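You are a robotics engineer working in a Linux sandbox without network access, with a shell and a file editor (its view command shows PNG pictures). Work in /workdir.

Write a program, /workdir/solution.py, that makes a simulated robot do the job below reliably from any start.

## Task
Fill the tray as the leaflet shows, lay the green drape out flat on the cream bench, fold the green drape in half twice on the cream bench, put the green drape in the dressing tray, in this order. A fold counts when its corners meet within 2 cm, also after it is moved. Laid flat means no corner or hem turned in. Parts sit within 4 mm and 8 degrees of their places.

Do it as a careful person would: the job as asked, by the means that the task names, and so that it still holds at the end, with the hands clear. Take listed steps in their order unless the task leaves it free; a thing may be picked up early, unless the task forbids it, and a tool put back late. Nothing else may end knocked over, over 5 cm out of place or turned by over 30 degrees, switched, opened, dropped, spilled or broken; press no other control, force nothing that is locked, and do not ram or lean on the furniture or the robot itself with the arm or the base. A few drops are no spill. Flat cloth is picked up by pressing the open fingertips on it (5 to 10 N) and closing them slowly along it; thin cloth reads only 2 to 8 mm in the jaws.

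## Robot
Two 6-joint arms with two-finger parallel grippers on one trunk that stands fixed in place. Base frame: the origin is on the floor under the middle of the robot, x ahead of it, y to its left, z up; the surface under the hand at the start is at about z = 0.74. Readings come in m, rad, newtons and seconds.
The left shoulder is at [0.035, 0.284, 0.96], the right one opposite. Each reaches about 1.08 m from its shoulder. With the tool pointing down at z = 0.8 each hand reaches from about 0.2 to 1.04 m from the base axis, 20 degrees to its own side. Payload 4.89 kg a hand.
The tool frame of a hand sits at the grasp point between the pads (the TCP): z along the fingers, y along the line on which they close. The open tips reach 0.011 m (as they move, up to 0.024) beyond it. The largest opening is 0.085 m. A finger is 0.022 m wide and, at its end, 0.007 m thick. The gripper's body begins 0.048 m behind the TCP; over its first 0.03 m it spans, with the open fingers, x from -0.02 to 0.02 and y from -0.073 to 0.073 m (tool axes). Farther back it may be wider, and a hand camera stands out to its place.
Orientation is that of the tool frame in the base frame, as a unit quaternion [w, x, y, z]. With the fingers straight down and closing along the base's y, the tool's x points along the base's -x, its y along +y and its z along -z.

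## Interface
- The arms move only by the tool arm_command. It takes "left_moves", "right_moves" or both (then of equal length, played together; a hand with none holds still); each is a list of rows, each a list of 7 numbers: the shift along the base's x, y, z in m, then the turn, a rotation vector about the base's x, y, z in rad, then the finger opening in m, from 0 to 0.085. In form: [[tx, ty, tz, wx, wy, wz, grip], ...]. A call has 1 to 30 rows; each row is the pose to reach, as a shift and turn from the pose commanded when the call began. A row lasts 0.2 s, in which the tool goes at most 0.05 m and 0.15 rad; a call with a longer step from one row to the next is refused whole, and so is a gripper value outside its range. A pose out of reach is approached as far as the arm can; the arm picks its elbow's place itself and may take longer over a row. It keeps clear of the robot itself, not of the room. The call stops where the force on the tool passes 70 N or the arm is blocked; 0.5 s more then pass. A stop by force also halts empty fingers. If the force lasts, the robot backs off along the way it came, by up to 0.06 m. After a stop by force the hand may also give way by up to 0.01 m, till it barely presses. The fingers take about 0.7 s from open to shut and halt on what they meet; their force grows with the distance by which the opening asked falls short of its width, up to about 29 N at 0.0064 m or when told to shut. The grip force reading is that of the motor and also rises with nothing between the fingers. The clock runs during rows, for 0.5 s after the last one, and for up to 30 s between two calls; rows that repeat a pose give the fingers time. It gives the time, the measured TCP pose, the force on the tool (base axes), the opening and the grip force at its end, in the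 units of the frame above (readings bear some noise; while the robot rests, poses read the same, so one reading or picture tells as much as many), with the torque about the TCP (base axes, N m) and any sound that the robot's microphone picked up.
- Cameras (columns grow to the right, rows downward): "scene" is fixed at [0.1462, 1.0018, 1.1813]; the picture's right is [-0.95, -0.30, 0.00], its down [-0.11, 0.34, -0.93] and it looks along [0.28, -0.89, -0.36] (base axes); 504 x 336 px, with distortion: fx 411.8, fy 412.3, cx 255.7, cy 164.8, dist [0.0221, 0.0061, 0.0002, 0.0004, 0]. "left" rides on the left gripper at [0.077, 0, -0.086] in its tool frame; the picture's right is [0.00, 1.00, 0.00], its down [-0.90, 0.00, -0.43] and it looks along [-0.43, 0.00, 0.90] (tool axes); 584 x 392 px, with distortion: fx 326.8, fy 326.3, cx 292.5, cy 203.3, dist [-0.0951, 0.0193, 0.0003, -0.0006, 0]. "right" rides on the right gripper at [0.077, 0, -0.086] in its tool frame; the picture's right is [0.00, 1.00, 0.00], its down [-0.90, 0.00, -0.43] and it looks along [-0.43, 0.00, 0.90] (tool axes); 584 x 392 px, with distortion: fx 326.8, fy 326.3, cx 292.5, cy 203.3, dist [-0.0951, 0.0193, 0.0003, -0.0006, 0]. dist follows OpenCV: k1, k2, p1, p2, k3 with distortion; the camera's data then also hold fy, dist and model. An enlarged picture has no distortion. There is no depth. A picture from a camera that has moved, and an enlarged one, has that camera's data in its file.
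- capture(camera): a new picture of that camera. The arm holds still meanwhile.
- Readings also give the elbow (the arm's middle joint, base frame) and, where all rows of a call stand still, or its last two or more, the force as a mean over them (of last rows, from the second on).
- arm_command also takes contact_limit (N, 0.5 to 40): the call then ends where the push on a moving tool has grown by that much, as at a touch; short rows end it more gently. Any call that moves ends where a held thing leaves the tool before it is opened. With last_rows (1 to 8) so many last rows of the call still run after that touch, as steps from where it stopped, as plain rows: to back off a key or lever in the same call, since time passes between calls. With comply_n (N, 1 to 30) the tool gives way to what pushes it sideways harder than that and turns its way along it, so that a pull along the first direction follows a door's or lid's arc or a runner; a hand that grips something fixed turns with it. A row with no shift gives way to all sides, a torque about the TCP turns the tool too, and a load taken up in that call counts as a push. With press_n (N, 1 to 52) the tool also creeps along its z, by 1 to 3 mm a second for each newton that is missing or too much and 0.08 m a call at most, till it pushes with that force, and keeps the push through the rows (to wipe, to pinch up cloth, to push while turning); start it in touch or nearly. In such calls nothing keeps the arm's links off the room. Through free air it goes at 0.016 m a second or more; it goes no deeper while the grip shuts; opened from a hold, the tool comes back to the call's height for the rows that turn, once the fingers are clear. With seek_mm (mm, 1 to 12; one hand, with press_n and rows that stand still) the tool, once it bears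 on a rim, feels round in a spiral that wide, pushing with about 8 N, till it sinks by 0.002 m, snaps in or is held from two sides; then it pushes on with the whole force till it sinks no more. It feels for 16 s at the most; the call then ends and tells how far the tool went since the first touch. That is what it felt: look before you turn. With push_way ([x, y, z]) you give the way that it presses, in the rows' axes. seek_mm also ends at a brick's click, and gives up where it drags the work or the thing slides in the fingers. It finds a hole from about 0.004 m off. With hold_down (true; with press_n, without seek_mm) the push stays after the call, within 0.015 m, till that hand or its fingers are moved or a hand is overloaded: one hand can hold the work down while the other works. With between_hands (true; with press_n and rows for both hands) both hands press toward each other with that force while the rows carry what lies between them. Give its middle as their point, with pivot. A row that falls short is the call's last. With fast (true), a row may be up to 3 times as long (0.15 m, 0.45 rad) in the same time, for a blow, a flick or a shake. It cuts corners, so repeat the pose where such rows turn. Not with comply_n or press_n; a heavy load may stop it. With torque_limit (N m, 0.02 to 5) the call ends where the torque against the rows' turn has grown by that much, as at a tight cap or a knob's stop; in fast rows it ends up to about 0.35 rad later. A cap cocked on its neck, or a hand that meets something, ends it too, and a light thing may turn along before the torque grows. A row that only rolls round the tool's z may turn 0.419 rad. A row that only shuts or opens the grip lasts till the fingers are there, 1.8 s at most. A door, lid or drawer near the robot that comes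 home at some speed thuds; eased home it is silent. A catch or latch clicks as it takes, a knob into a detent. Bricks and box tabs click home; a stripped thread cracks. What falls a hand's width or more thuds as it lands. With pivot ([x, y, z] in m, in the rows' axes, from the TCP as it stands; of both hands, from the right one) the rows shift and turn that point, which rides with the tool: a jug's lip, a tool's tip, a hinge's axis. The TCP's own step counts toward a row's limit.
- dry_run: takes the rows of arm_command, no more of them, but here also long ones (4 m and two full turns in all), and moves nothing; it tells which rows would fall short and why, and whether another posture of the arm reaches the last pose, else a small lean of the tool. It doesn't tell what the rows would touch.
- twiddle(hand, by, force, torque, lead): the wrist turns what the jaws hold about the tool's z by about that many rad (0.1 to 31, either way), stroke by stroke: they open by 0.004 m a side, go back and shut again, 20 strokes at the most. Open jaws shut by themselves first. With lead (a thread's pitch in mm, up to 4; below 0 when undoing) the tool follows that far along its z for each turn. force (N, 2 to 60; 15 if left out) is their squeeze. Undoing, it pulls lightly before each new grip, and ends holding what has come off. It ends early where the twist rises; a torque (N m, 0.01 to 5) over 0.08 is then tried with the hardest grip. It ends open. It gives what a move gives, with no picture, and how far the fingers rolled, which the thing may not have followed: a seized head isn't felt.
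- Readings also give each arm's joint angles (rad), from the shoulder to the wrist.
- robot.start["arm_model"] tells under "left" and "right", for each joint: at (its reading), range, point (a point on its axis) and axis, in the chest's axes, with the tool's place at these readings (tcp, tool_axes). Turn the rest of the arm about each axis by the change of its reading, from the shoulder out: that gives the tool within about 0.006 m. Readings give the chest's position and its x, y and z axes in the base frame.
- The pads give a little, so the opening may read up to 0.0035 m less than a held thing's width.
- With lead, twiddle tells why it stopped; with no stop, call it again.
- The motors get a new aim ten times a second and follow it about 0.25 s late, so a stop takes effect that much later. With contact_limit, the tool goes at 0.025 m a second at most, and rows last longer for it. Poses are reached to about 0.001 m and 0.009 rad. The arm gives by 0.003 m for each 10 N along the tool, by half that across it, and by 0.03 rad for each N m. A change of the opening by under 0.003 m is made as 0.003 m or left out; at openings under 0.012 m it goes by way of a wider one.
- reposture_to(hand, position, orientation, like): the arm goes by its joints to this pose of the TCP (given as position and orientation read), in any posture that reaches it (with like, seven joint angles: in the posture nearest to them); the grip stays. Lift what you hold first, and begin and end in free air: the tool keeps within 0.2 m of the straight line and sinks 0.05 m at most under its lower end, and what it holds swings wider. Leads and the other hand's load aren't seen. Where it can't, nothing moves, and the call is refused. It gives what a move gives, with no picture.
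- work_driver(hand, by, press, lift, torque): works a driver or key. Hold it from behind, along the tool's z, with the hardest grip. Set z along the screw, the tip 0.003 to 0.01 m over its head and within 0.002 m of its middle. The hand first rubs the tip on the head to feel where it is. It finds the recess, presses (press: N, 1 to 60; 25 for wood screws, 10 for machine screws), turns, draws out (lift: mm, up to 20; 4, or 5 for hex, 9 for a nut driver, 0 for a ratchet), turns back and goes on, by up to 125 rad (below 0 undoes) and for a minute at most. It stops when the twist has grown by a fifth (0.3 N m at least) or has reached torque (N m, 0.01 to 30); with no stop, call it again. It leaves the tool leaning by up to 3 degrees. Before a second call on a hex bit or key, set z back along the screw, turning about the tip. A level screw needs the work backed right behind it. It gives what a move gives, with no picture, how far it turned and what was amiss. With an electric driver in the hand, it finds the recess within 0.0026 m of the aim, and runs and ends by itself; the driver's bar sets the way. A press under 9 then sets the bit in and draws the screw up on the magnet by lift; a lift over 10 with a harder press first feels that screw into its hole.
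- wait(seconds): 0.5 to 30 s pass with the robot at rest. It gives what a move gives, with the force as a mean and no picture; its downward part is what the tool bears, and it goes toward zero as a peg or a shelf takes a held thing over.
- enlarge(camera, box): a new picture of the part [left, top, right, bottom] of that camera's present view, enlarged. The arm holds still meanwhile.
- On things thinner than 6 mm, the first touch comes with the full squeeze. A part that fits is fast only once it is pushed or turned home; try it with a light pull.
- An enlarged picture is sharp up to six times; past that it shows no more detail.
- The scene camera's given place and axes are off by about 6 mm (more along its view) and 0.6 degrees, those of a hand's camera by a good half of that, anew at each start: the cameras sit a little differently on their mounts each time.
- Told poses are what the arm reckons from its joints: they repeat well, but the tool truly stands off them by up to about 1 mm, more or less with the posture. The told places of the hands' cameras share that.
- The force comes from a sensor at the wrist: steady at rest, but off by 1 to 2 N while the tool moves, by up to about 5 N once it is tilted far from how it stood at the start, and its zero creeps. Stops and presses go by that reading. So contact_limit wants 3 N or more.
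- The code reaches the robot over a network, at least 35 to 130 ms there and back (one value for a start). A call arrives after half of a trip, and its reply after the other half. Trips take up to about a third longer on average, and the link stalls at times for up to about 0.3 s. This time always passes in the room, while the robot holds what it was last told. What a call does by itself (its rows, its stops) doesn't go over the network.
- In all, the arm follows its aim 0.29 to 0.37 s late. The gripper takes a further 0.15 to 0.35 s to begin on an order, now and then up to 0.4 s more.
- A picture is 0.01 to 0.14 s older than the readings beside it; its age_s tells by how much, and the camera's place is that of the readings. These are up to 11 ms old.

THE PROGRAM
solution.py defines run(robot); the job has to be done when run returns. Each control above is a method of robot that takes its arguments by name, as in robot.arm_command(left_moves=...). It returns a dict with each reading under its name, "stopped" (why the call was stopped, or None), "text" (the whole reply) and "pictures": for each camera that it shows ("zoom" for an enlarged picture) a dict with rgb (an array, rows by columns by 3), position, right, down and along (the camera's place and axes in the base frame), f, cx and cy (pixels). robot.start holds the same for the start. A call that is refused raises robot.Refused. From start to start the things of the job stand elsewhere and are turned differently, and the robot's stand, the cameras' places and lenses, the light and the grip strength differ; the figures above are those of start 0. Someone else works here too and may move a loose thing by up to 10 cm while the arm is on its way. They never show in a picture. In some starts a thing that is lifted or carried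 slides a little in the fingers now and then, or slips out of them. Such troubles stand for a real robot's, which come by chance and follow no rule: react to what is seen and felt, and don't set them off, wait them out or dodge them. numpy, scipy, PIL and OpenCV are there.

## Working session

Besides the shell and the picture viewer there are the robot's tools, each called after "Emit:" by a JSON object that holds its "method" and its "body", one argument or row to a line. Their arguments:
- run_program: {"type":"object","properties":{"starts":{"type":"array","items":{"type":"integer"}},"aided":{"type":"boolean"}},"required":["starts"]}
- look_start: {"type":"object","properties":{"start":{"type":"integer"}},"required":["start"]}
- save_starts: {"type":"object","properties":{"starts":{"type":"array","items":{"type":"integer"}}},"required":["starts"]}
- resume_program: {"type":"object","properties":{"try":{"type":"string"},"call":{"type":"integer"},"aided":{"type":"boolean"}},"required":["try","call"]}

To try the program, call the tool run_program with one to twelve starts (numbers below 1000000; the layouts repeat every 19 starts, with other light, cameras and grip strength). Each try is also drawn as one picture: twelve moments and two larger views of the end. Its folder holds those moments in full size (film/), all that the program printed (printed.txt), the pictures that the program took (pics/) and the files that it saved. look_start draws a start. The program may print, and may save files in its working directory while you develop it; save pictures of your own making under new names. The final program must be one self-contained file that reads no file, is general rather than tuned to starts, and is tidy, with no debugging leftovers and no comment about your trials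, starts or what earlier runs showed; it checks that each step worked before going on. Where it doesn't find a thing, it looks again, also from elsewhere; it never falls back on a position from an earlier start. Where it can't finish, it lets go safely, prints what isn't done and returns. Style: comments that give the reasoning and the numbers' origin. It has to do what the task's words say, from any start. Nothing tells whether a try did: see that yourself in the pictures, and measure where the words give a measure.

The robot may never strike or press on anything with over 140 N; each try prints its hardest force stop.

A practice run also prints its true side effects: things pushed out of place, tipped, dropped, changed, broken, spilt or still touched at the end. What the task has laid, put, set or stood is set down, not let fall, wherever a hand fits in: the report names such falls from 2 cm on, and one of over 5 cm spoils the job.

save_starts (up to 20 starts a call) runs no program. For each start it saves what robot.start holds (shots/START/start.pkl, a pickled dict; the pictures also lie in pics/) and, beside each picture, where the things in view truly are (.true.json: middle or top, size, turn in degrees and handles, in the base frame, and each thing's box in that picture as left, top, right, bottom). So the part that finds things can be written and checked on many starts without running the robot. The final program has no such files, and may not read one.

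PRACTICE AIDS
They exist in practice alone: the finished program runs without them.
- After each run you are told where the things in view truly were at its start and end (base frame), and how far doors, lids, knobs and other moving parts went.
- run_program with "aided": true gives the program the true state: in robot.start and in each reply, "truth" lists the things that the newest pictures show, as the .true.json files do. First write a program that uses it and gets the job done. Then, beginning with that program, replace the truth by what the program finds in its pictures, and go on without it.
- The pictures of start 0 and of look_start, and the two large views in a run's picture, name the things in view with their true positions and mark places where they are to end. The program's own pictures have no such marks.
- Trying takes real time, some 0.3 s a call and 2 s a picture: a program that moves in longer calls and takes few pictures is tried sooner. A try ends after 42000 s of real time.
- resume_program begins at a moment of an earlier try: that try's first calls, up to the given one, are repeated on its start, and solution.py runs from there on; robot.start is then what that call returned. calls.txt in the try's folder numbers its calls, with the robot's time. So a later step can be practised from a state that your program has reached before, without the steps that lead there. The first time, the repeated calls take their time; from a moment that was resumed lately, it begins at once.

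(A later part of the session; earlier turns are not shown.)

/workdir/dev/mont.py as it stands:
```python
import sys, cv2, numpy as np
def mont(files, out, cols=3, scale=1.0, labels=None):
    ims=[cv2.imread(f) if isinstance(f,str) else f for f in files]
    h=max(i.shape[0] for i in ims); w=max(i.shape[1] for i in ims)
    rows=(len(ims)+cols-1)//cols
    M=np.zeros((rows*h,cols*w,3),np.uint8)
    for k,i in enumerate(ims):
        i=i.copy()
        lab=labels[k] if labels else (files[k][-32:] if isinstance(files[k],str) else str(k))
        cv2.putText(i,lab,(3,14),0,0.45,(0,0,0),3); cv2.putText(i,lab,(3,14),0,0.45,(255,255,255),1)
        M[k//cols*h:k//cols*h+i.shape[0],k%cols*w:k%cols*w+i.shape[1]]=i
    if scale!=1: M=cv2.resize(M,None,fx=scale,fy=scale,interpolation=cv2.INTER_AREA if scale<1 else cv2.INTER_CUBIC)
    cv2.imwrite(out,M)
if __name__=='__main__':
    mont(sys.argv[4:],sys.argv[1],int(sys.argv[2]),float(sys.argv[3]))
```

View /workdir/out/scene.png

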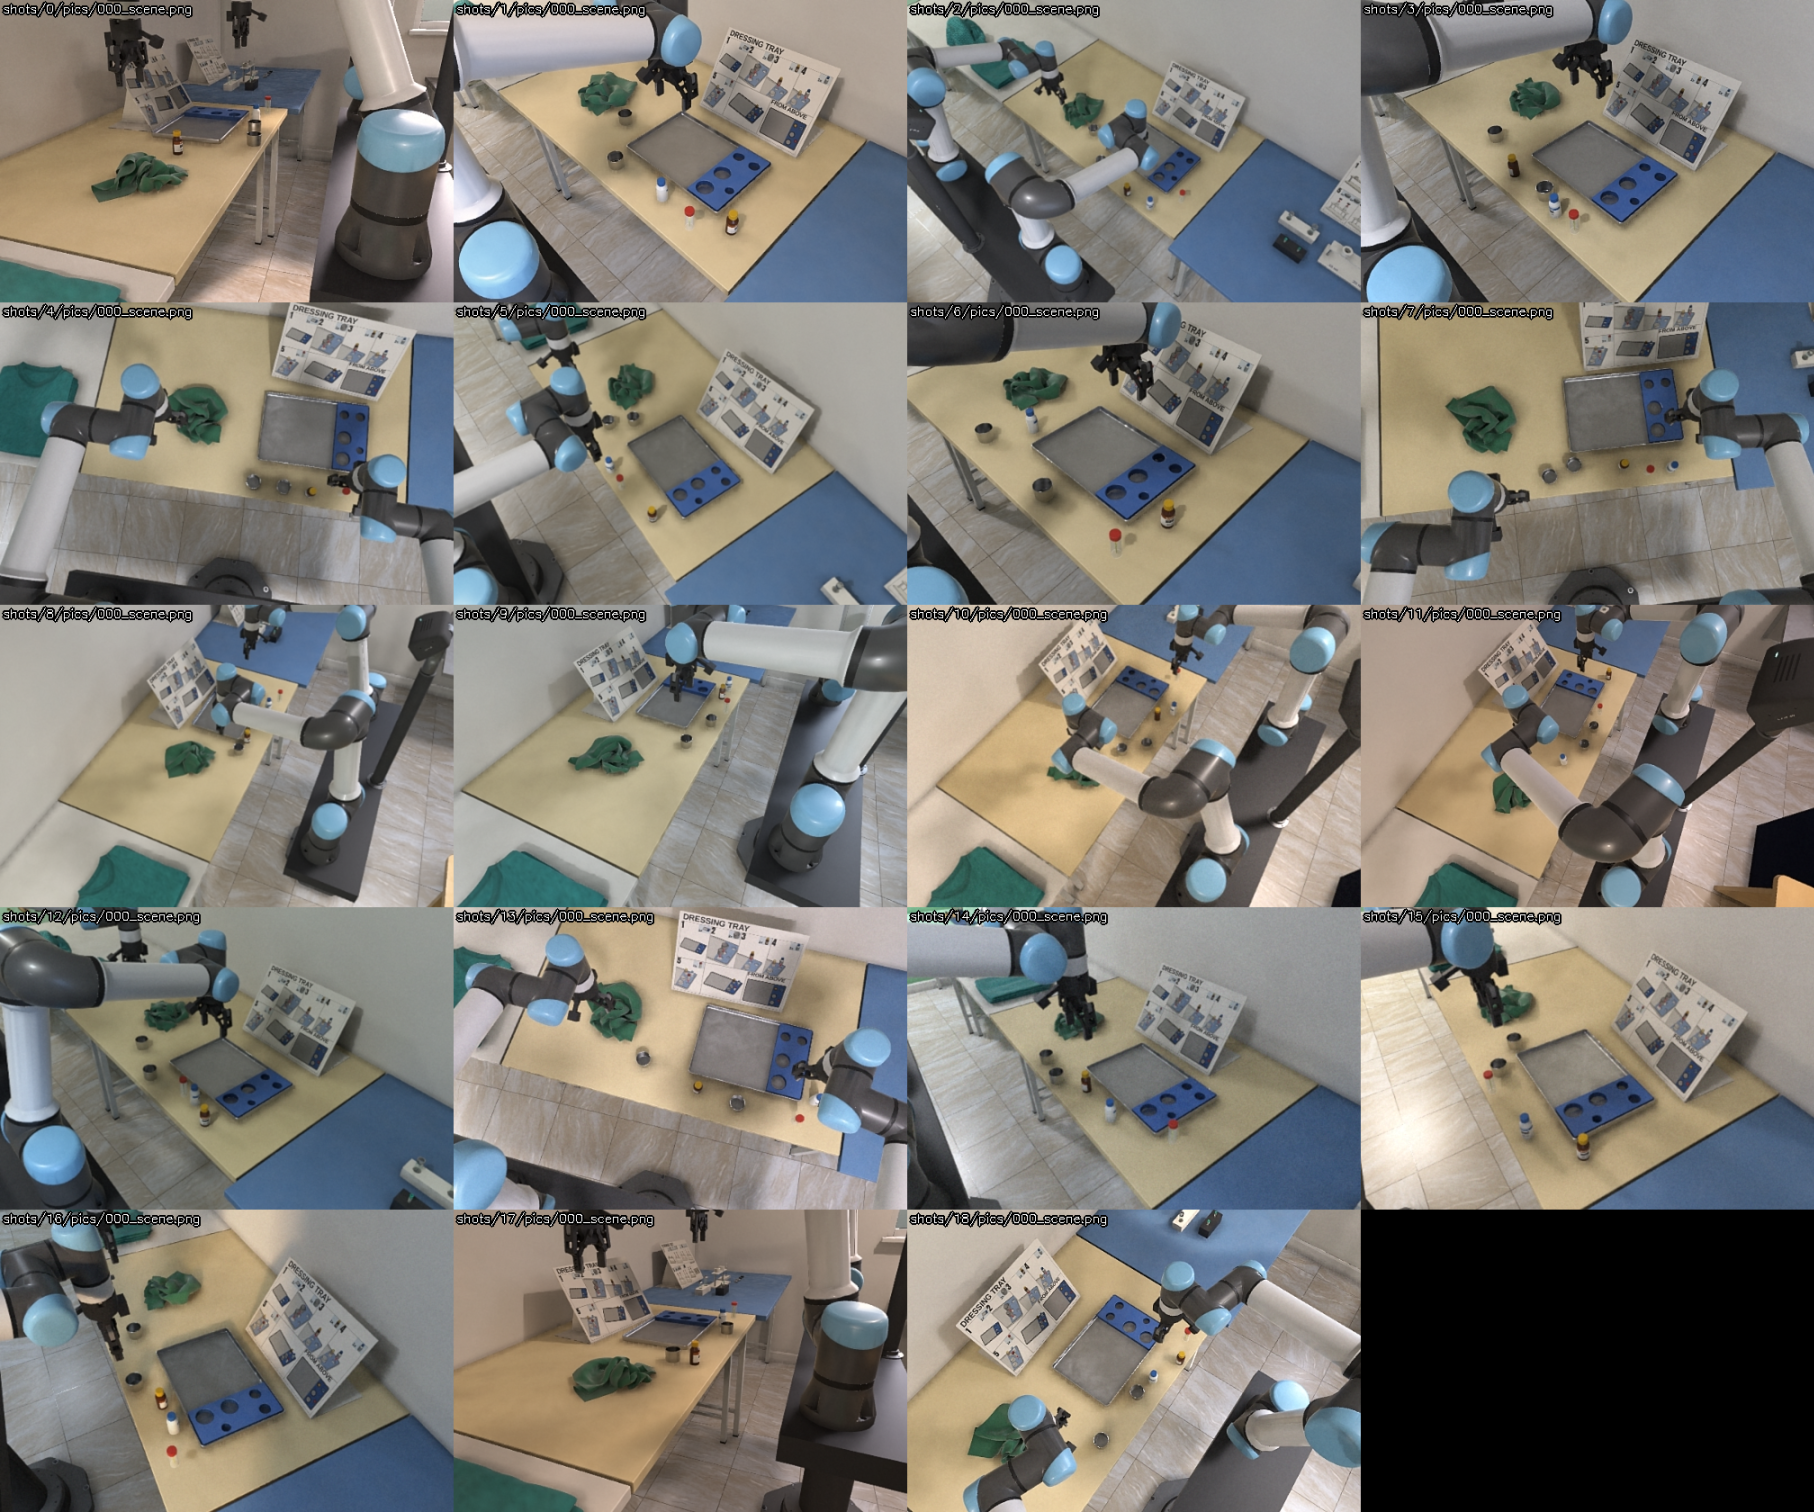

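View /workdir/out/right.png

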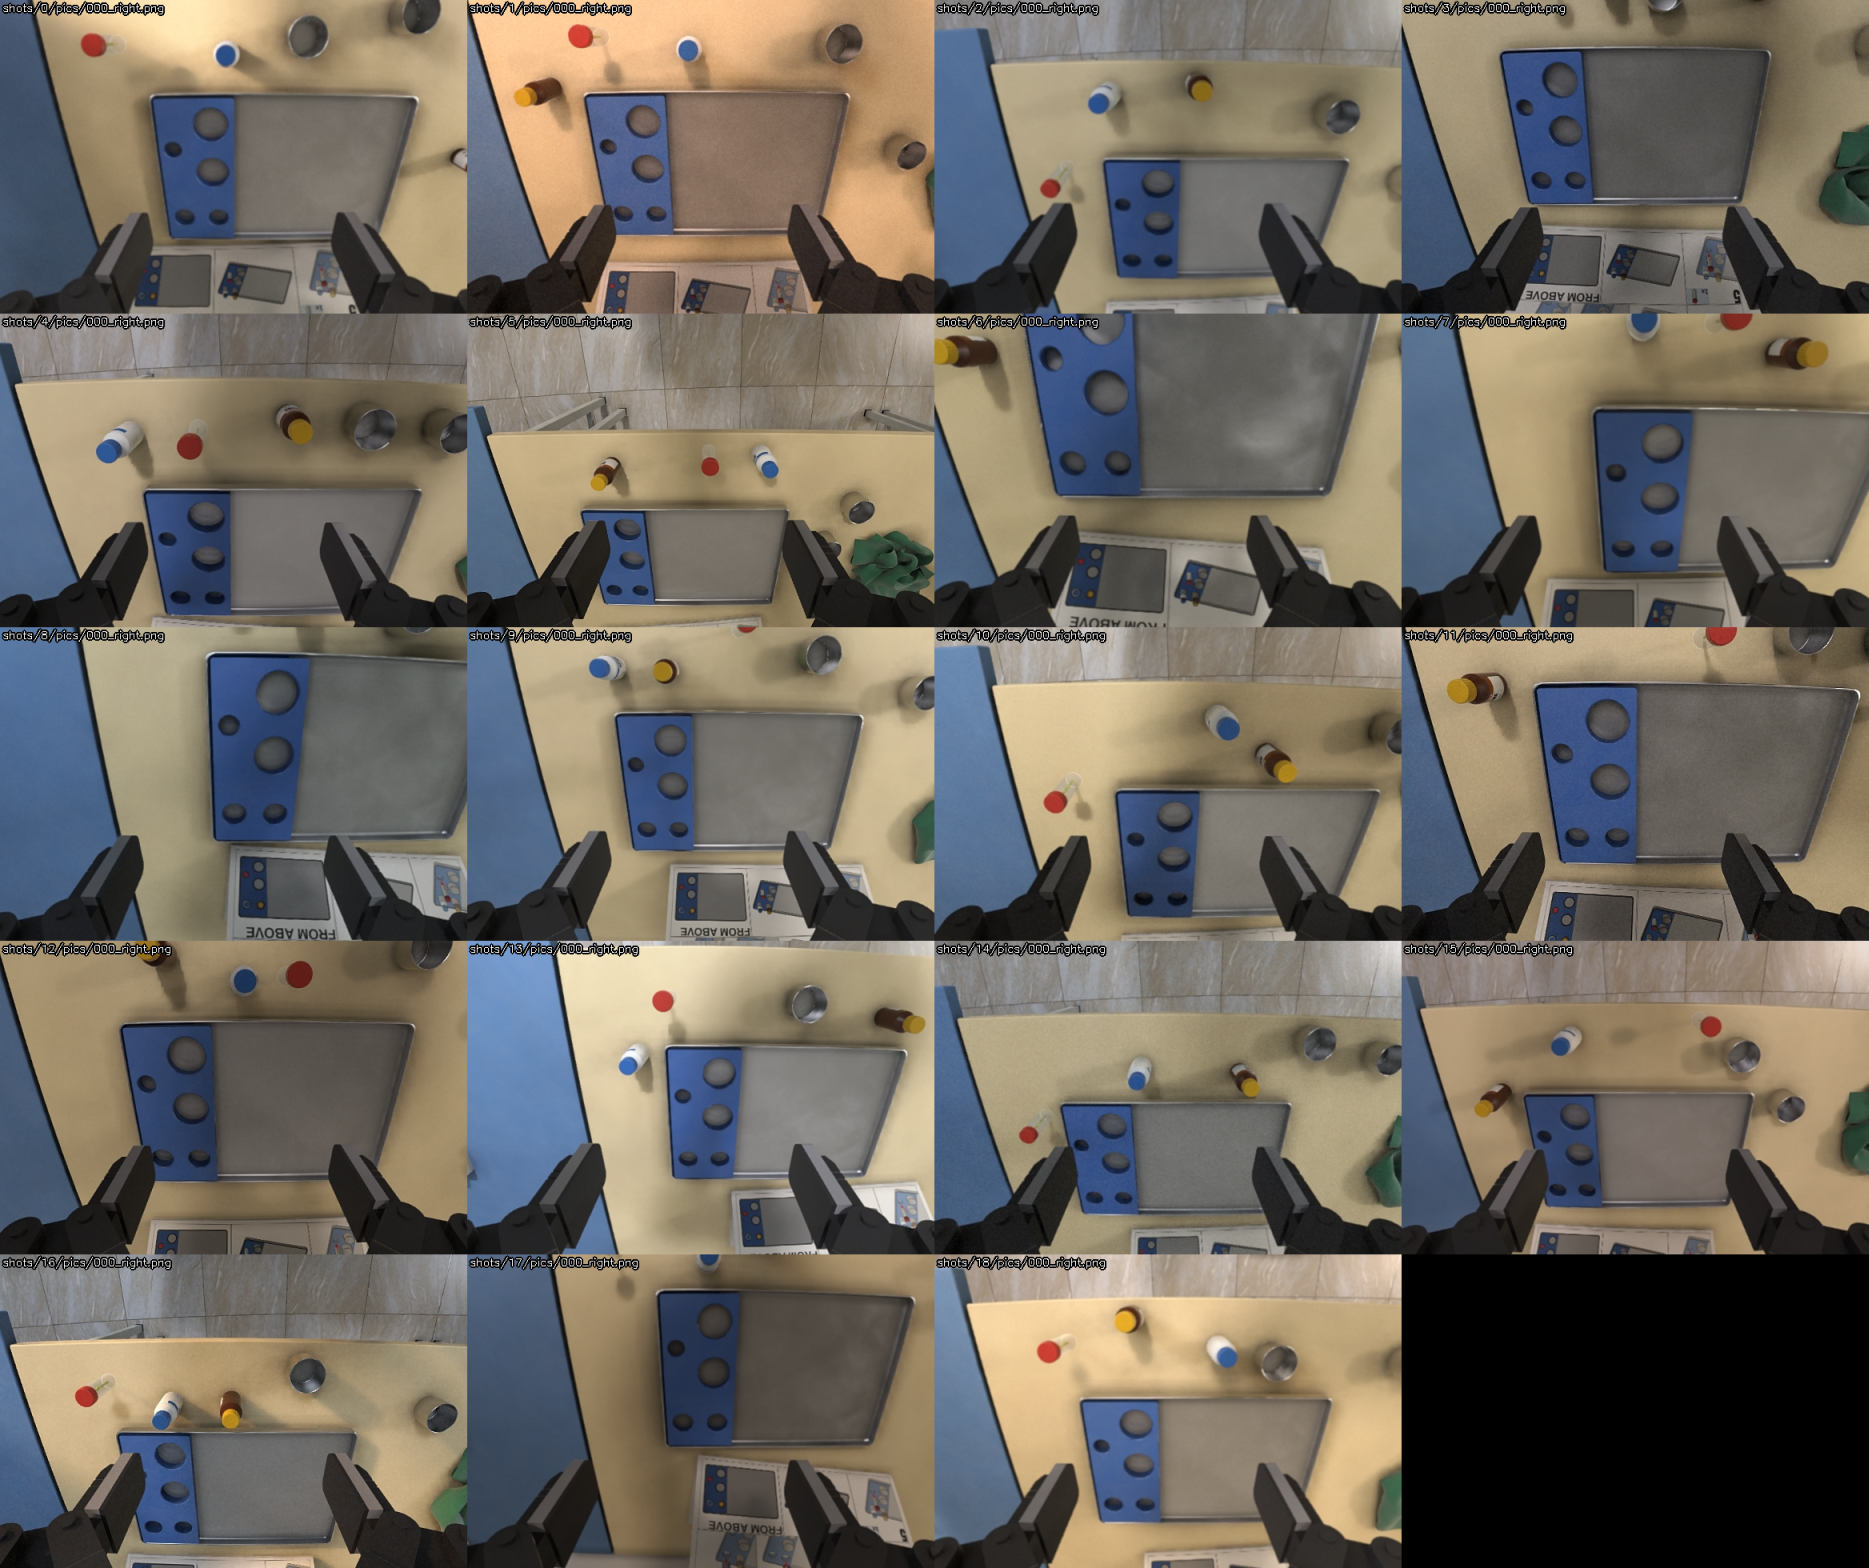

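View /workdir/out/left.png

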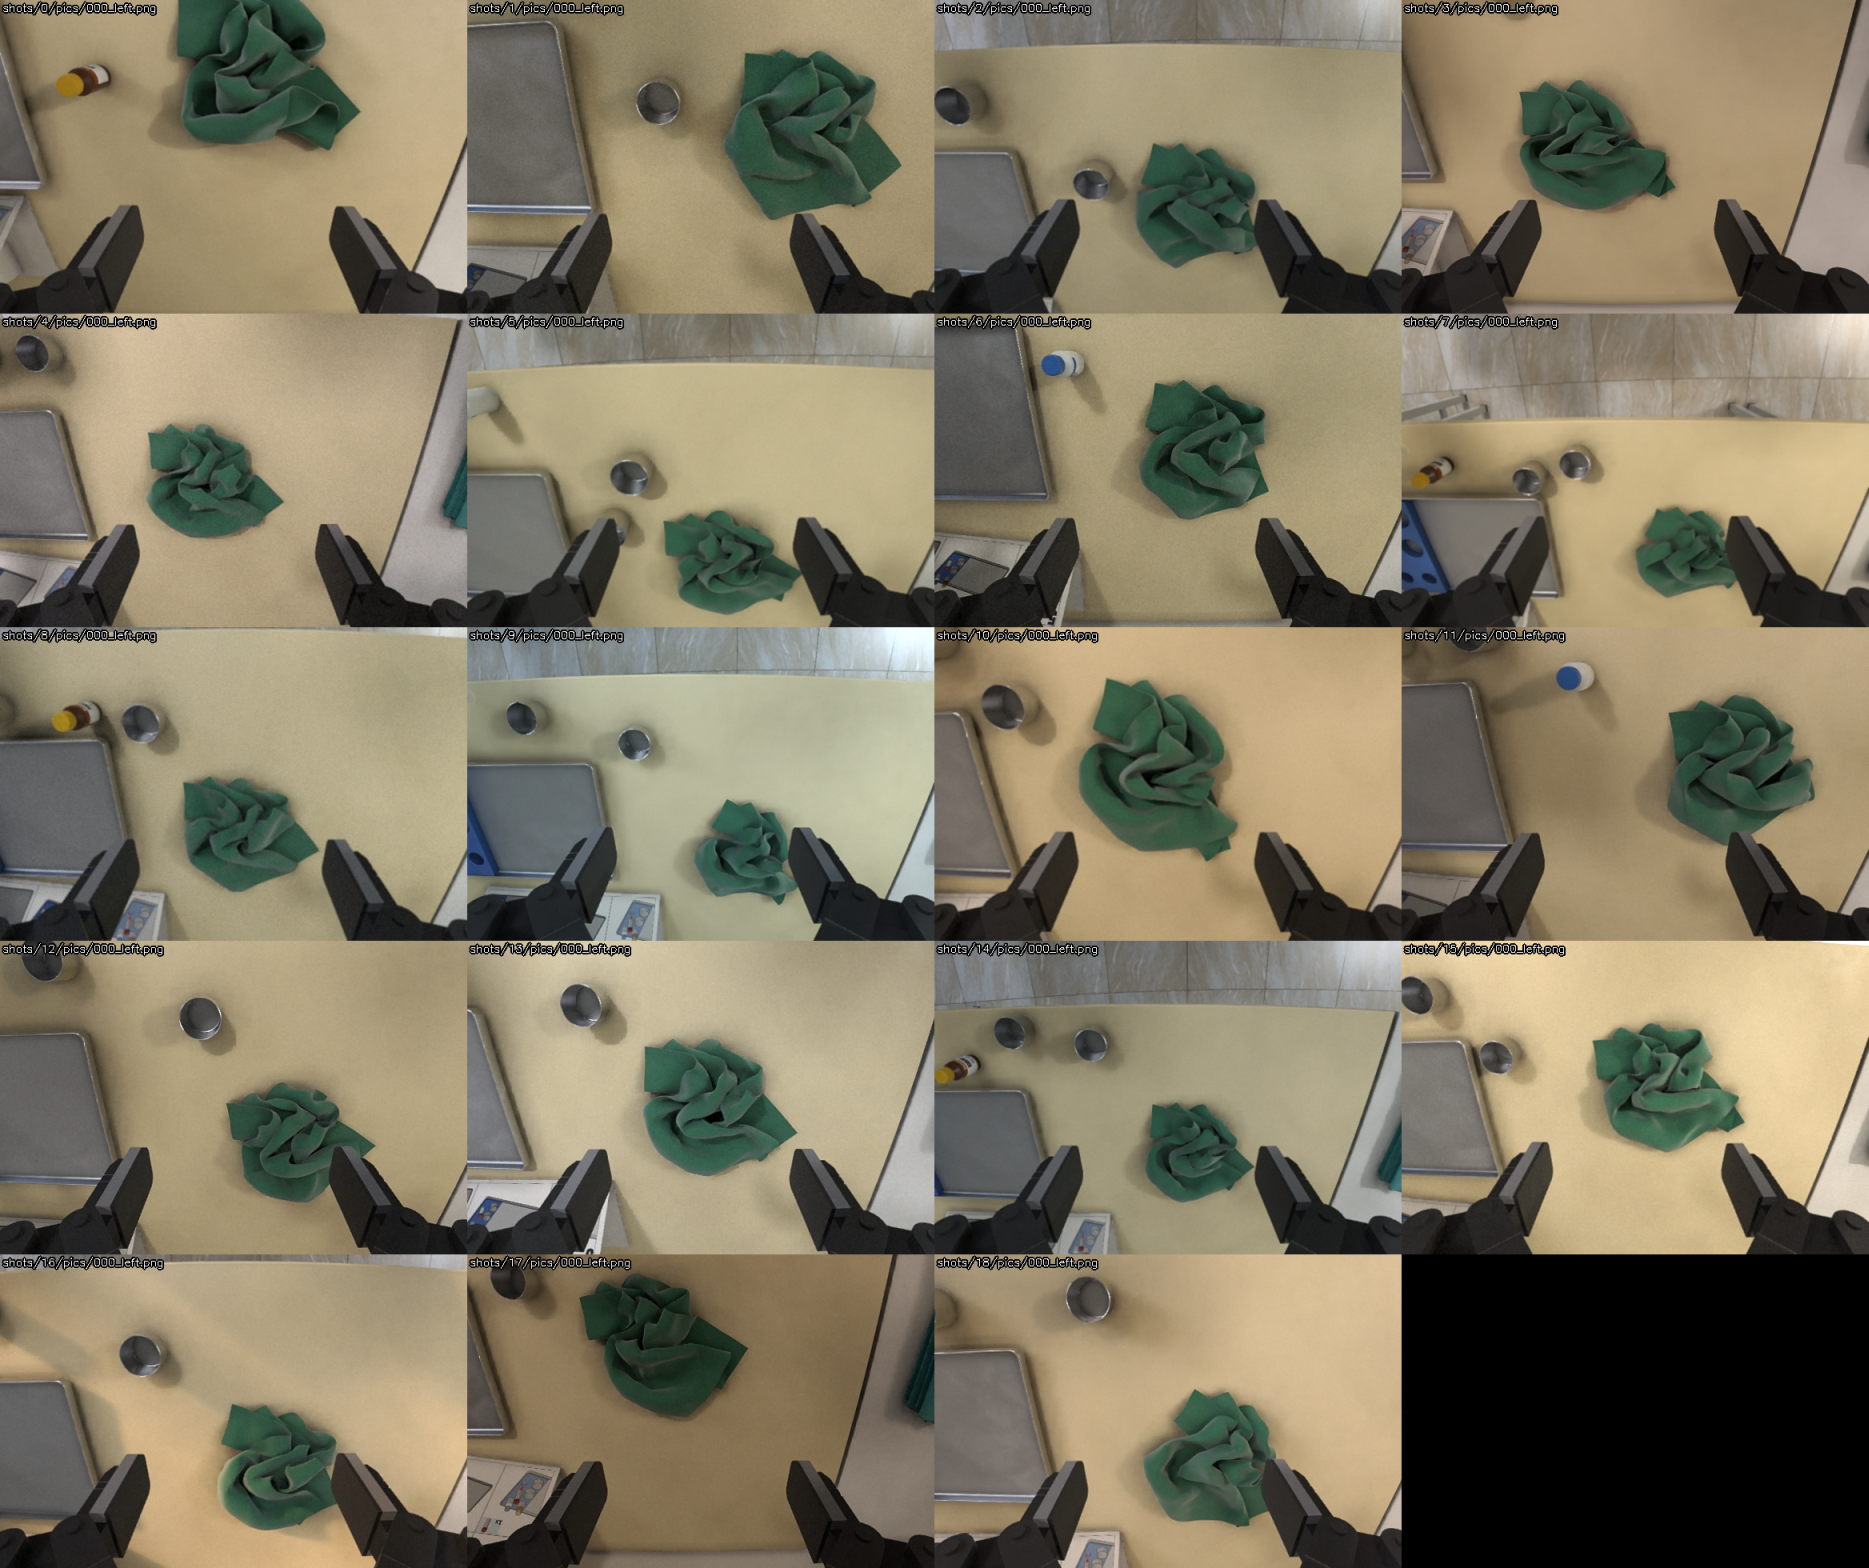

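```bash
cd /workdir; python3 -c "
import json,pickle
for i in range(19):
    T={}
    for c in ['scene','left','right']:
        for t in json.load(open(f'shots/{i}/pics/000_{c}.true.json'))['things']:
            T[(t['name'],tuple(t.get('centre',t.get('top'))))]=t
    s=pickle.load(open(f'shots/{i}/start.pkl','rb'))
    print('==',i,s['left_position'],s['right_position'],s['chest position'])
    for (n,c),t in T.items():
        print('  ',n.replace('small ','').replace('steel ','').replace('capped ',''),c,t.get('size',''),t.get('yaw',''),t.get('lies_open',''))
" | tr -d ',' | cut -c1-100 | awk '/^==/{print; next}{printf "%s;",$0} /leaflet/{print ""}' | sed 's/  */ /g'
```

```text
== 0 [0.6766 0.1711 1.0062] [0.5463 -0.3956 1.0502] [0.0 0.0 0.96]
 gallipot (0.43 -0.166 0.76) [0.051 0.05 0.04] 42.0 ; gallipot (0.464 -0.307 0.76) [0.051 0.05 0.04] -86.0 ; iodine vial (0.644 -0.008 0.779) [0.032 0.032 0.078] -84.0 ; spirit vial (0.484 -0.41 0.779) [0.032 0.032 0.078] 13.0 ; suture tube (0.469 -0.565 0.778) [0.026 0.026 0.077] -139.0 ; green drape (0.643 0.197 0.761) 0.22; cream bench (0.773 -0.079 0.74) [1.18 0.73] -90.0 ; dressing tray (0.673 -0.264 0.744) [0.266 0.256] -90.0 ; dressing tray (0.673 -0.324 0.751) [0.4 0.27 0.022] -90.0 ; leaflet (0.931 -0.386 0.873) [0.42 0.193 0.265] -88.0 ;
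== 1 [0.6452 0.0411 0.998] [0.5501 -0.3481 1.0517] [-0.0 -0.0001 0.96]
 gallipot (0.472 -0.16 0.76) [0.051 0.05 0.04] 6.0 ; gallipot (0.632 -0.009 0.76) [0.051 0.05 0.04] 158.0 ; iodine vial (0.533 -0.578 0.779) [0.032 0.032 0.078] 17.0 ; spirit vial (0.481 -0.363 0.779) [0.032 0.032 0.078] 121.0 ; suture tube (0.463 -0.49 0.778) [0.026 0.026 0.077] -35.0 ; green drape (0.678 0.186 0.757) 0.3; cream bench (0.773 -0.079 0.74) [1.18 0.73] -90.0 ; dressing tray (0.673 -0.264 0.744) [0.266 0.256] -90.0 ; dressing tray (0.673 -0.324 0.751) [0.4 0.27 0.022] -90.0 ;== 2 [0.5687 0.2035 1.0048] [0.5437 -0.3196 1.0406] [0.0002 -0.0001 0.96]
 gallipot (0.68 0.095 0.76) [0.051 0.05 0.04] 127.0 ; gallipot (0.565 -0.074 0.76) [0.051 0.05 0.04] 168.0 ; iodine vial (0.527 -0.279 0.779) [0.032 0.032 0.078] 64.0 ; spirit vial (0.542 -0.404 0.779) [0.032 0.032 0.078] -23.0 ; suture tube (0.663 -0.487 0.778) [0.026 0.026 0.077] 147.0 ; green drape (0.737 0.256 0.76) 0.24; cream bench (0.873 0.021 0.74) [1.18 0.73] -90.0 ; dressing tray (0.773 -0.164 0.744) [0.266 0.256] -90.0 ; dressing tray (0.773 -0.224 0.751) [0.4 0.27 0.022] -90.0 ;== 3 [0.6777 0.2625 1.0366] [0.6072 -0.2763 1.0734] [0.0002 0.0001 0.9599]
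 gallipot (0.468 -0.236 0.76) [0.051 0.05 0.04] 76.0 ; gallipot (0.518 0.091 0.76) [0.051 0.05 0.04] -18.0 ; iodine vial (0.459 -0.097 0.779) [0.032 0.032 0.078] -156.0 ; spirit vial (0.445 -0.309 0.779) [0.032 0.032 0.078] -91.0 ; suture tube (0.445 -0.388 0.778) [0.026 0.026 0.077] 128.0 ; green drape (0.756 0.19 0.758) 0.24; cream bench (0.773 -0.029 0.74) [1.18 0.73] -90.0 ; dressing tray (0.673 -0.214 0.744) [0.266 0.256] -90.0 ; dressing tray (0.673 -0.274 0.751) [0.4 0.27 0.022] -90.0 ; leaflet (0.97 -0.286 0.873) [0.42 0.193 0.265] -92.0 ;
== 4 [0.6404 0.2665 1.0882] [0.5496 -0.2956 0.9819] [0.0002 0.0001 0.96]
 gallipot (0.552 -0.019 0.76) [0.051 0.05 0.04] 27.0 ; gallipot (0.549 -0.13 0.76) [0.051 0.05 0.04] 39.0 ; iodine vial (0.543 -0.228 0.779) [0.032 0.032 0.078] -91.0 ; spirit vial (0.565 -0.43 0.779) [0.032 0.032 0.078] -17.0 ; suture tube (0.56 -0.342 0.778) [0.026 0.026 0.077] 144.0 ; green drape (0.774 0.222 0.759) 0.26; cream bench (0.873 0.021 0.74) [1.18 0.73] -90.0 ; dressing tray (0.773 -0.164 0.744) [0.266 0.256] -90.0 ; dressing tray (0.773 -0.224 0.751) [0.4 0.27 0.022] -90.0 ;== 5 [0.6161 0.15 0.9949] [0.5031 -0.2455 1.0814] [-0.0001 0.0001 0.96]
 gallipot (0.686 0.054 0.76) [0.051 0.05 0.04] 71.0 ; gallipot (0.778 0.012 0.76) [0.051 0.05 0.04] -133.0 ; iodine vial (0.606 -0.401 0.779) [0.032 0.032 0.078] -44.0 ; spirit vial (0.585 -0.138 0.779) [0.032 0.032 0.078] 14.0 ; suture tube (0.58 -0.229 0.778) [0.026 0.026 0.077] -174.0 ; green drape (0.86 0.192 0.759) 0.24; cream bench (0.923 -0.029 0.74) [1.18 0.73] -90.0 ; dressing tray (0.823 -0.214 0.744) [0.266 0.256] -90.0 ;== 6 [0.6127 0.2235 1.0435] [0.652 -0.2164 0.9849] [0.0001 0.0001 0.96]
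 gallipot (0.425 0.161 0.76) [0.051 0.05 0.04] -1.0 ; gallipot (0.411 -0.149 0.76) [0.051 0.05 0.04] 3.0 ; iodine vial (0.563 -0.436 0.779) [0.032 0.032 0.078] -26.0 ; spirit vial (0.545 0.09 0.779) [0.032 0.032 0.078] 99.0 ; suture tube (0.42 -0.409 0.778) [0.026 0.026 0.077] 87.0 ; green drape (0.671 0.283 0.76) 0.23; cream bench (0.723 0.071 0.74) [1.18 0.73] -90.0 ; dressing tray (0.623 -0.114 0.744) [0.266 0.256] -90.0 ; dressing tray (0.623 -0.174 0.751) [0.4 0.27 0.022] -90.0 ; leaflet (0.943 -0.166 0.873) [0.42 0.193 0.265] -96.0 ;
== 7 [0.5219 0.2045 1.0824] [0.7046 -0.3231 0.9861] [0.0 0.0 0.9599]
 gallipot (0.612 0.103 0.76) [0.051 0.05 0.04] -48.0 ; gallipot (0.642 0.018 0.76) [0.051 0.05 0.04] -84.0 ; iodine vial (0.625 -0.15 0.779) [0.032 0.032 0.078] -102.0 ; spirit vial (0.6 -0.312 0.779) [0.032 0.032 0.078] -147.0 ; suture tube (0.594 -0.23 0.778) [0.026 0.026 0.077] 150.0 ; green drape (0.828 0.314 0.758) 0.26; cream bench (0.923 0.071 0.74) [1.18 0.73] -90.0 ; dressing tray (0.823 -0.114 0.744) [0.266 0.256] -90.0 ; dressing tray (0.823 -0.174 0.751) [0.4 0.27 0.022] -90.0 ; leaflet (1.084 -0.264 0.873) [0.42 0.193 0.265] -89.0 ;
== 8 [0.5748 0.1648 1.0386] [0.6829 -0.3892 1.0108] [-0.0 0.0001 0.9601]
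 gallipot (0.563 0.042 0.76) [0.051 0.05 0.04] 68.0 ; gallipot (0.539 -0.19 0.76) [0.051 0.05 0.04] 112.0 ; iodine vial (0.552 -0.042 0.779) [0.032 0.032 0.078] -107.0 ; spirit vial (0.534 -0.306 0.779) [0.032 0.032 0.078] 164.0 ; suture tube (0.499 -0.391 0.778) [0.026 0.026 0.077] -130.0 ; green drape (0.751 0.179 0.759) 0.26; cream bench (0.823 0.021 0.74) [1.18 0.73] -90.0 ; dressing tray (0.723 -0.164 0.744) [0.266 0.256] -90.0 ; dressing tray (0.723 -0.224 0.751) [0.4 0.27 0.022] -90.0 ; leaflet (0.986 -0.192 0.873) [0.42 0.193 0.265] -94.0 ;
== 9 [0.5176 0.2156 1.0849] [0.6032 -0.2391 1.0812] [0.0 -0.0001 0.96]
 gallipot (0.55 0.109 0.76) [0.051 0.05 0.04] 178.0 ; gallipot (0.506 -0.066 0.76) [0.051 0.05 0.04] -47.0 ; iodine vial (0.53 -0.286 0.779) [0.032 0.032 0.078] -87.0 ; spirit vial (0.524 -0.367 0.779) [0.032 0.032 0.078] -137.0 ; suture tube (0.471 -0.181 0.778) [0.026 0.026 0.077] 142.0 ; green drape (0.792 0.314 0.759) 0.25; cream bench (0.823 0.071 0.74) [1.18 0.73] -90.0 ; dressing tray (0.723 -0.114 0.744) [0.266 0.256] -90.0 ; dressing tray (0.723 -0.174 0.751) [0.4 0.27 0.022] -90.0 ;== 10 [0.6725 0.2283 0.9834] [0.5636 -0.3418 1.0002] [0.0 0.0001 0.96]
 gallipot (0.632 0.044 0.76) [0.051 0.05 0.04] 167.0 ; gallipot (0.551 -0.04 0.76) [0.051 0.05 0.04] 41.0 ; iodine vial (0.591 -0.208 0.779) [0.032 0.032 0.078] 27.0 ; spirit vial (0.542 -0.281 0.779) [0.032 0.032 0.078] 98.0 ; suture tube (0.633 -0.485 0.778) [0.026 0.026 0.077] -138.0 ; green drape (0.728 0.221 0.759) 0.25; cream bench (0.873 0.021 0.74) [1.18 0.73] -90.0 ; dressing tray (0.773 -0.164 0.744) [0.266 0.256] -90.0 ; dressing tray (0.773 -0.224 0.751) [0.4 0.27 0.022] -90.0 ;== 11 [0.5539 0.085 1.0152] [0.5506 -0.4033 0.9923] [0.0 0.0 0.9601]
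 gallipot (0.431 -0.102 0.76) [0.051 0.05 0.04] 106.0 ; gallipot (0.43 -0.22 0.76) [0.051 0.05 0.04] -153.0 ; iodine vial (0.491 -0.577 0.779) [0.032 0.032 0.078] 115.0 ; spirit vial (0.488 0.017 0.779) [0.032 0.032 0.078] 5.0 ; suture tube (0.44 -0.325 0.778) [0.026 0.026 0.077] 85.0 ; green drape (0.611 0.233 0.762) 0.25; cream bench (0.723 -0.079 0.74) [1.18 0.73] -90.0 ; dressing tray (0.623 -0.264 0.744) [0.266 0.256] -90.0 ; dressing tray (0.623 -0.324 0.751) [0.4 0.27 0.022] -90.0 ; leaflet (0.919 -0.354 0.873) [0.42 0.193 0.265] -94.0 ;
== 12 [0.6073 0.1827 1.0178] [0.6205 -0.2674 1.0168] [0.0001 0.0 0.9601]
 gallipot (0.572 0.138 0.76) [0.051 0.05 0.04] -59.0 ; gallipot (0.498 -0.043 0.76) [0.051 0.05 0.04] -148.0 ; iodine vial (0.508 -0.358 0.779) [0.032 0.032 0.078] -26.0 ; spirit vial (0.541 -0.259 0.779) [0.032 0.032 0.078] 47.0 ; suture tube (0.535 -0.203 0.778) [0.026 0.026 0.077] 141.0 ; green drape (0.768 0.276 0.759) 0.25; cream bench (0.823 0.021 0.74) [1.18 0.73] -90.0 ; dressing tray (0.723 -0.164 0.744) [0.266 0.256] -90.0 ; dressing tray (0.723 -0.224 0.751) [0.4 0.27 0.022] -90.0 ;== 13 [0.6433 0.2806 1.0209] [0.5695 -0.3668 1.0774] [-0.0001 0.0001 0.9599]
 gallipot (0.59 0.136 0.76) [0.051 0.05 0.04] -71.0 ; gallipot (0.524 -0.213 0.76) [0.051 0.05 0.04] -111.0 ; iodine vial (0.541 -0.072 0.779) [0.032 0.032 0.078] 180.0 ; spirit vial (0.606 -0.468 0.779) [0.032 0.032 0.078] 3.0 ; suture tube (0.52 -0.414 0.778) [0.026 0.026 0.077] 144.0 ; green drape (0.741 0.296 0.759) 0.25; cream bench (0.823 0.021 0.74) [1.18 0.73] -90.0 ; dressing tray (0.723 -0.164 0.744) [0.266 0.256] -90.0 ; dressing tray (0.723 -0.224 0.751) [0.4 0.27 0.022] -90.0 ;== 14 [0.5439 0.1358 1.0877] [0.5301 -0.3398 1.0655] [0.0 -0.0 0.9599]
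 gallipot (0.555 0.014 0.76) [0.051 0.05 0.04] -87.0 ; gallipot (0.534 -0.113 0.76) [0.051 0.05 0.04] -171.0 ; iodine vial (0.59 -0.22 0.779) [0.032 0.032 0.078] -134.0 ; spirit vial (0.581 -0.381 0.779) [0.032 0.032 0.078] 108.0 ; suture tube (0.671 -0.559 0.778) [0.026 0.026 0.077] 95.0 ; green drape (0.774 0.186 0.759) 0.24; cream bench (0.873 -0.079 0.74) [1.18 0.73] -90.0 ; dressing tray (0.773 -0.264 0.744) [0.266 0.256] -90.0 ; dressing tray (0.773 -0.324 0.751) [0.4 0.27 0.022] -90.0 ;== 15 [0.638 0.3389 1.0502] [0.5449 -0.1318 1.0757] [-0.0002 0.0001 0.9601]
 gallipot (0.661 0.134 0.76) [0.051 0.05 0.04] 99.0 ; gallipot (0.571 0.036 0.76) [0.051 0.05 0.04] -15.0 ; iodine vial (0.643 -0.364 0.779) [0.032 0.032 0.078] -12.0 ; spirit vial (0.548 -0.232 0.779) [0.032 0.032 0.078] -40.0 ; suture tube (0.521 -0.031 0.778) [0.026 0.026 0.077] -88.0 ; green drape (0.714 0.385 0.759) 0.25; cream bench (0.873 0.121 0.74) [1.18 0.73] -90.0 ; dressing tray (0.773 -0.064 0.744) [0.266 0.256] -90.0 ; dressing tray (0.773 -0.124 0.751) [0.4 0.27 0.022] -90.0 ;== 16 [0.6091 0.2141 1.0068] [0.5114 -0.2296 1.0389] [0.0002 -0.0001 0.96]
 gallipot (0.604 0.097 0.76) [0.051 0.05 0.04] 107.0 ; gallipot (0.539 -0.127 0.76) [0.051 0.05 0.04] 37.0 ; iodine vial (0.591 -0.233 0.779) [0.032 0.032 0.078] 74.0 ; spirit vial (0.592 -0.327 0.779) [0.032 0.032 0.078] 146.0 ; suture tube (0.558 -0.425 0.778) [0.026 0.026 0.077] 32.0 ; green drape (0.796 0.28 0.759) 0.25; cream bench (0.873 0.021 0.74) [1.18 0.73] -90.0 ; dressing tray (0.773 -0.164 0.744) [0.266 0.256] -90.0 ; dressing tray (0.773 -0.224 0.751) [0.4 0.27 0.022] -90.0 ;== 17 [0.6549 0.4307 1.0772] [0.6199 -0.2626 1.0928] [-0.0 0.0 0.9601]
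 gallipot (0.552 0.171 0.76) [0.051 0.05 0.04] -110.0 ; gallipot (0.459 -0.171 0.76) [0.051 0.05 0.04] 11.0 ; iodine vial (0.475 0.172 0.779) [0.032 0.032 0.078] -68.0 ; spirit vial (0.5 -0.247 0.779) [0.032 0.032 0.078] 64.0 ; suture tube (0.483 -0.379 0.778) [0.026 0.026 0.077] -42.0 ; green drape (0.646 0.365 0.759) 0.24; cream bench (0.773 0.121 0.74) [1.18 0.73] -90.0 ; dressing tray (0.673 -0.064 0.744) [0.266 0.256] -90.0 ; dressing tray (0.673 -0.124 0.751) [0.4 0.27 0.022] -90.0 ;== 18 [0.5552 0.0765 1.0116] [0.4726 -0.385 1.0415] [-0.0001 0.0001 0.96]
 gallipot (0.48 -0.016 0.76) [0.051 0.05 0.04] 55.0 ; gallipot (0.481 -0.232 0.76) [0.051 0.05 0.04] -99.0 ; iodine vial (0.423 -0.435 0.779) [0.032 0.032 0.078] 113.0 ; spirit vial (0.465 -0.313 0.779) [0.032 0.032 0.078] 127.0 ; suture tube (0.457 -0.531 0.778) [0.026 0.026 0.077] 26.0 ; green drape (0.729 0.155 0.757) 0.3; cream bench (0.773 -0.079 0.74) [1.18 0.73] -90.0 ; dressing tray (0.673 -0.264 0.744) [0.266 0.256] -90.0 ; dressing tray (0.673 -0.324 0.751) [0.4 0.27 0.022] -90.0 ;
```

```bash
cd /workdir; cat > dev/base.py <<'E'
import numpy as np, cv2, pickle, time
from scipy.spatial.transform import Rotation as Rot
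DOWN=Rot.from_quat([0,1,0,0])
def rq(q): return Rot.from_quat([q[1],q[2],q[3],q[0]])
def ori(yaw=0,pitch=0,roll=0):
    return Rot.from_euler('z',yaw,degrees=True)*Rot.from_euler('y',-pitch,degrees=True)*Rot.from_euler('x',roll,degrees=True)*DOWN
class R:
    def __init__(s,robot):
        s.r=robot; s.last=robot.start
        s.g={h:min(0.085,s.last[h+'_grip_width']) if s.last[h+'_grip_width']>0.012 else 0 for h in('left','right')}
    def pos(s,h): return np.array(s.last[h+'_position'])
    def rot(s,h): return rq(s.last[h+'_orientation'])
    def path(s,paths,step=0.04,**kw):
        # paths: hand -> list of (pos, rot|None, grip|None)
        cur={h:(s.pos(h),s.rot(h),s.g[h]) for h in paths}; base=dict(cur)
        rows={h:[] for h in paths}
        for k in range(len(next(iter(paths.values())))):
            n=1; tg={}
            for h in paths:
                p,r,g=(list(paths[h][k])+[None,None])[:3]
                p=cur[h][0] if p is None else np.array(p,float); r=cur[h][1] if r is None else r; g=cur[h][2] if g is None else g
                tg[h]=(p,r,g)
                n=max(n,int(np.ceil(np.linalg.norm(p-cur[h][0])/step)),int(np.ceil((r*cur[h][1].inv()).magnitude()/0.14)))
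            for h in paths:
                p0,r0,g0=cur[h]; p,r,g=tg[h]; rv=(r*r0.inv()).as_rotvec()
                for i in range(1,n+1):
                    t=i/n; rows[h].append((p0+(p-p0)*t,Rot.from_rotvec(rv*t)*r0,g0+(g-g0)*t))
                cur[h]=tg[h]
        N=len(next(iter(rows.values())))
        for a in range(0,N,30):
            args={}
            for h in paths:
                b=base[h]
                args[h+'_moves']=[[*map(float,p-b[0]),*map(float,(r*b[1].inv()).as_rotvec()),float(np.clip(g,0,0.085))] for p,r,g in rows[h][a:a+30]]
                base[h]=rows[h][a:a+30][-1]; s.g[h]=base[h][2]
            s.last=s.r.arm_command(**args,**kw)
            if s.last['stopped']: print('stopped',s.last['stopped']); break
        return s.last
    def go(s,h,p=None,r=None,g=None,**kw): return s.path({h:[(p,r,g)]},**kw)
    def cap(s,c):
        o=s.r.capture(camera=c); s.cap_last=o; return o['pictures'][c]
def truth(o,name): return [t for t in (o['truth']['things'] if isinstance(o['truth'],dict) else o['truth']) if t['name']==name]
E
cat > dev/e1.py <<'E'
def run(robot):
    b=R(robot)
    print(type(robot.start['truth']), str(robot.start['truth'])[:300])
    o=robot.start
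    tray=[t for t in truth(o,'dressing tray') if 'centre' in t][0]['centre']
    o=b.go('right',[tray[0]-0.05,tray[1]-0.03,1.08],ori(0,25))
    print(o['text']); print(o.keys(), list(o.get('pictures',{}).keys()))
    p=b.cap('right'); print(b.cap_last['text'])
    o=robot.enlarge(camera='right',box=[100,30,484,290]); print(o['text'])
    for box in ([130,40,300,160],[280,40,450,160],[130,130,300,250],[280,130,450,250]):
        robot.enlarge(camera='right',box=box)
E
cat dev/base.py dev/e1.py > solution.py
```

```text
(no output)
```

Emit:
{"method": "run_program", "body": {
  "starts": [0],
  "aided": true
}}

```text
start 0: the program ran to its end; ended at 2 s after 7 calls; force stops 0; side effects: none; picture: runs/003_start0/film.png
truly, at the start (base frame, m): steel gallipot middle [0.43, -0.166, 0.76], turned 42.0 degrees; steel gallipot middle [0.464, -0.307, 0.76], turned -86.0 degrees; small iodine vial middle [0.644, -0.008, 0.779], turned -84.0 degrees; small spirit vial middle [0.484, -0.41, 0.779], turned 13.0 degrees; capped suture tube middle [0.469, -0.565, 0.778], turned -139.0 degrees; green drape middle [0.643, 0.197, 0.761], its own corners [[0.613, 0.203, 0.741], [0.556, 0.103, 0.741], [0.687, 0.202, 0.741], [0.689, 0.344, 0.741]], 22% lying open; cream bench top [0.773, -0.079, 0.74], turned -90.0 degrees; dressing tray top [0.673, -0.264, 0.744], turned -90.0 degrees; dressing tray middle [0.673, -0.324, 0.751], turned -90.0 degrees; leaflet middle [0.931, -0.386, 0.873], turned -88.0 degrees
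truly, at the end (base frame, m): steel gallipot middle [0.43, -0.166, 0.76], turned 42.0 degrees; steel gallipot middle [0.464, -0.307, 0.76], turned -86.0 degrees; small iodine vial middle [0.644, -0.008, 0.779], turned -84.0 degrees; small spirit vial middle [0.484, -0.41, 0.779], turned 13.0 degrees; capped suture tube middle [0.469, -0.565, 0.778], turned -139.0 degrees; green drape middle [0.643, 0.197, 0.761], its own corners [[0.613, 0.203, 0.741], [0.556, 0.103, 0.741], [0.687, 0.202, 0.741], [0.689, 0.344, 0.741]], 22% lying open; cream bench top [0.773, -0.079, 0.74], turned -90.0 degrees; dressing tray top [0.673, -0.264, 0.744], turned -90.0 degrees; dressing tray middle [0.673, -0.324, 0.751], turned -90.0 degrees; leaflet middle [0.931, -0.386, 0.873], turned -88.0 degrees
<class 'list'> [{'name': 'steel gallipot', 'centre': [0.43, -0.166, 0.76], 'size': [0.051, 0.05, 0.04], 'yaw': 42.0, 'tilt': 0, 'foot_top_z': [0.74, 0.78]}, {'name': 'steel gallipot', 'centre': [0.464, -0.307, 0.76], 'size': [0.051, 0.05, 0.04], 'yaw': -86.0, 'tilt': 0, 'foot_top_z': [0.74, 0.78]}, {'name': 'small
time: 1.5
left_position: [0.6766, 0.1712, 1.0062]
left_orientation: [0.0, 0.001, 1.0, 0.0]
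left_ft_force: [-0.2, 0.0, -0.6]
left_ft_torque: [-0.01, -0.01, -0.01]
left_grip_width: 0.0851
left_grip_force: 0.0
left_joint angles: [0.182, 0.417, 0.0, 1.412, 1.829, 1.571, 0.18]
left_elbow: [0.2282, 0.3822, 1.3481]
right_position: [0.6233, -0.354, 1.0797]
right_orientation: [0.216, 0.001, 0.976, -0.001]
right_ft_force: [1.5, 0.1, -1.2]
right_ft_torque: [-0.07, 0.11, 0.01]
right_grip_width: 0.0851
right_grip_force: 0.0
right_joint angles: [-0.148, -0.037, 0.0, 1.937, 2.332, 1.511, -0.133]
right_elbow: [0.046, -0.411, 1.385]
right joints allow a turn about the tool's z of: [3.142, -2.793]
chest position: [0.0, 0.0, 0.96]
chest axes: [[1.0, 0.0, 0.0], [0.0, 1.0, 0.0], [0.0, 0.0, 1.0]]
dict_keys(['stopped', 'text', 'time', 'left_position', 'left_orientation', 'left_ft_force', 'left_ft_torque', 'left_grip_width', 'left_grip_force', 'left_joint angles', 'left_elbow', 'right_position', 'right_orientation', 'right_ft_force', 'right_ft_torque', 'right_grip_width', 'right_grip_force', 'right_joint angles', 'right_elbow', "right joints allow a turn about the tool's z of", 'chest position', 'chest axes', 'truth', 'pictures']) []
taken
1.42 times; it has an f, cx and cy of its own
```

```bash
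cd /workdir; ls -R runs/003_start0 | head -40; cat runs/003_start0/calls.txt | cut -c1-200; python3 dev/mont.py out/a.png 2 1.2 runs/003_start0/pics/00[2-7]*.png
```

```text
runs/003_start0:
calls.txt
film
film.png
pics
printed.txt
solution.py

runs/003_start0/film:
00_0s.png
01_0s.png
02_0s.png
03_0s.png
04_0s.png
05_0s.png
06_2s.png
07_2s.png
08_2s.png
09_2s.png
10_2s.png
11_2s.png

runs/003_start0/pics:
000_left.json
000_left.png
000_right.json
000_right.png
000_scene.json
000_scene.png
002_right.json
002_right.png
003_zoom.json
003_zoom.png
004_zoom.json
004_zoom.png
005_zoom.json
005_zoom.png
006_zoom.json
006_zoom.png
007_zoom.json
1 1.5 s arm_command
2 1.6 s capture
3 1.6 s enlarge
4 1.7 s enlarge
5 1.7 s enlarge
6 1.8 s enlarge
7 1.8 s enlarge
```

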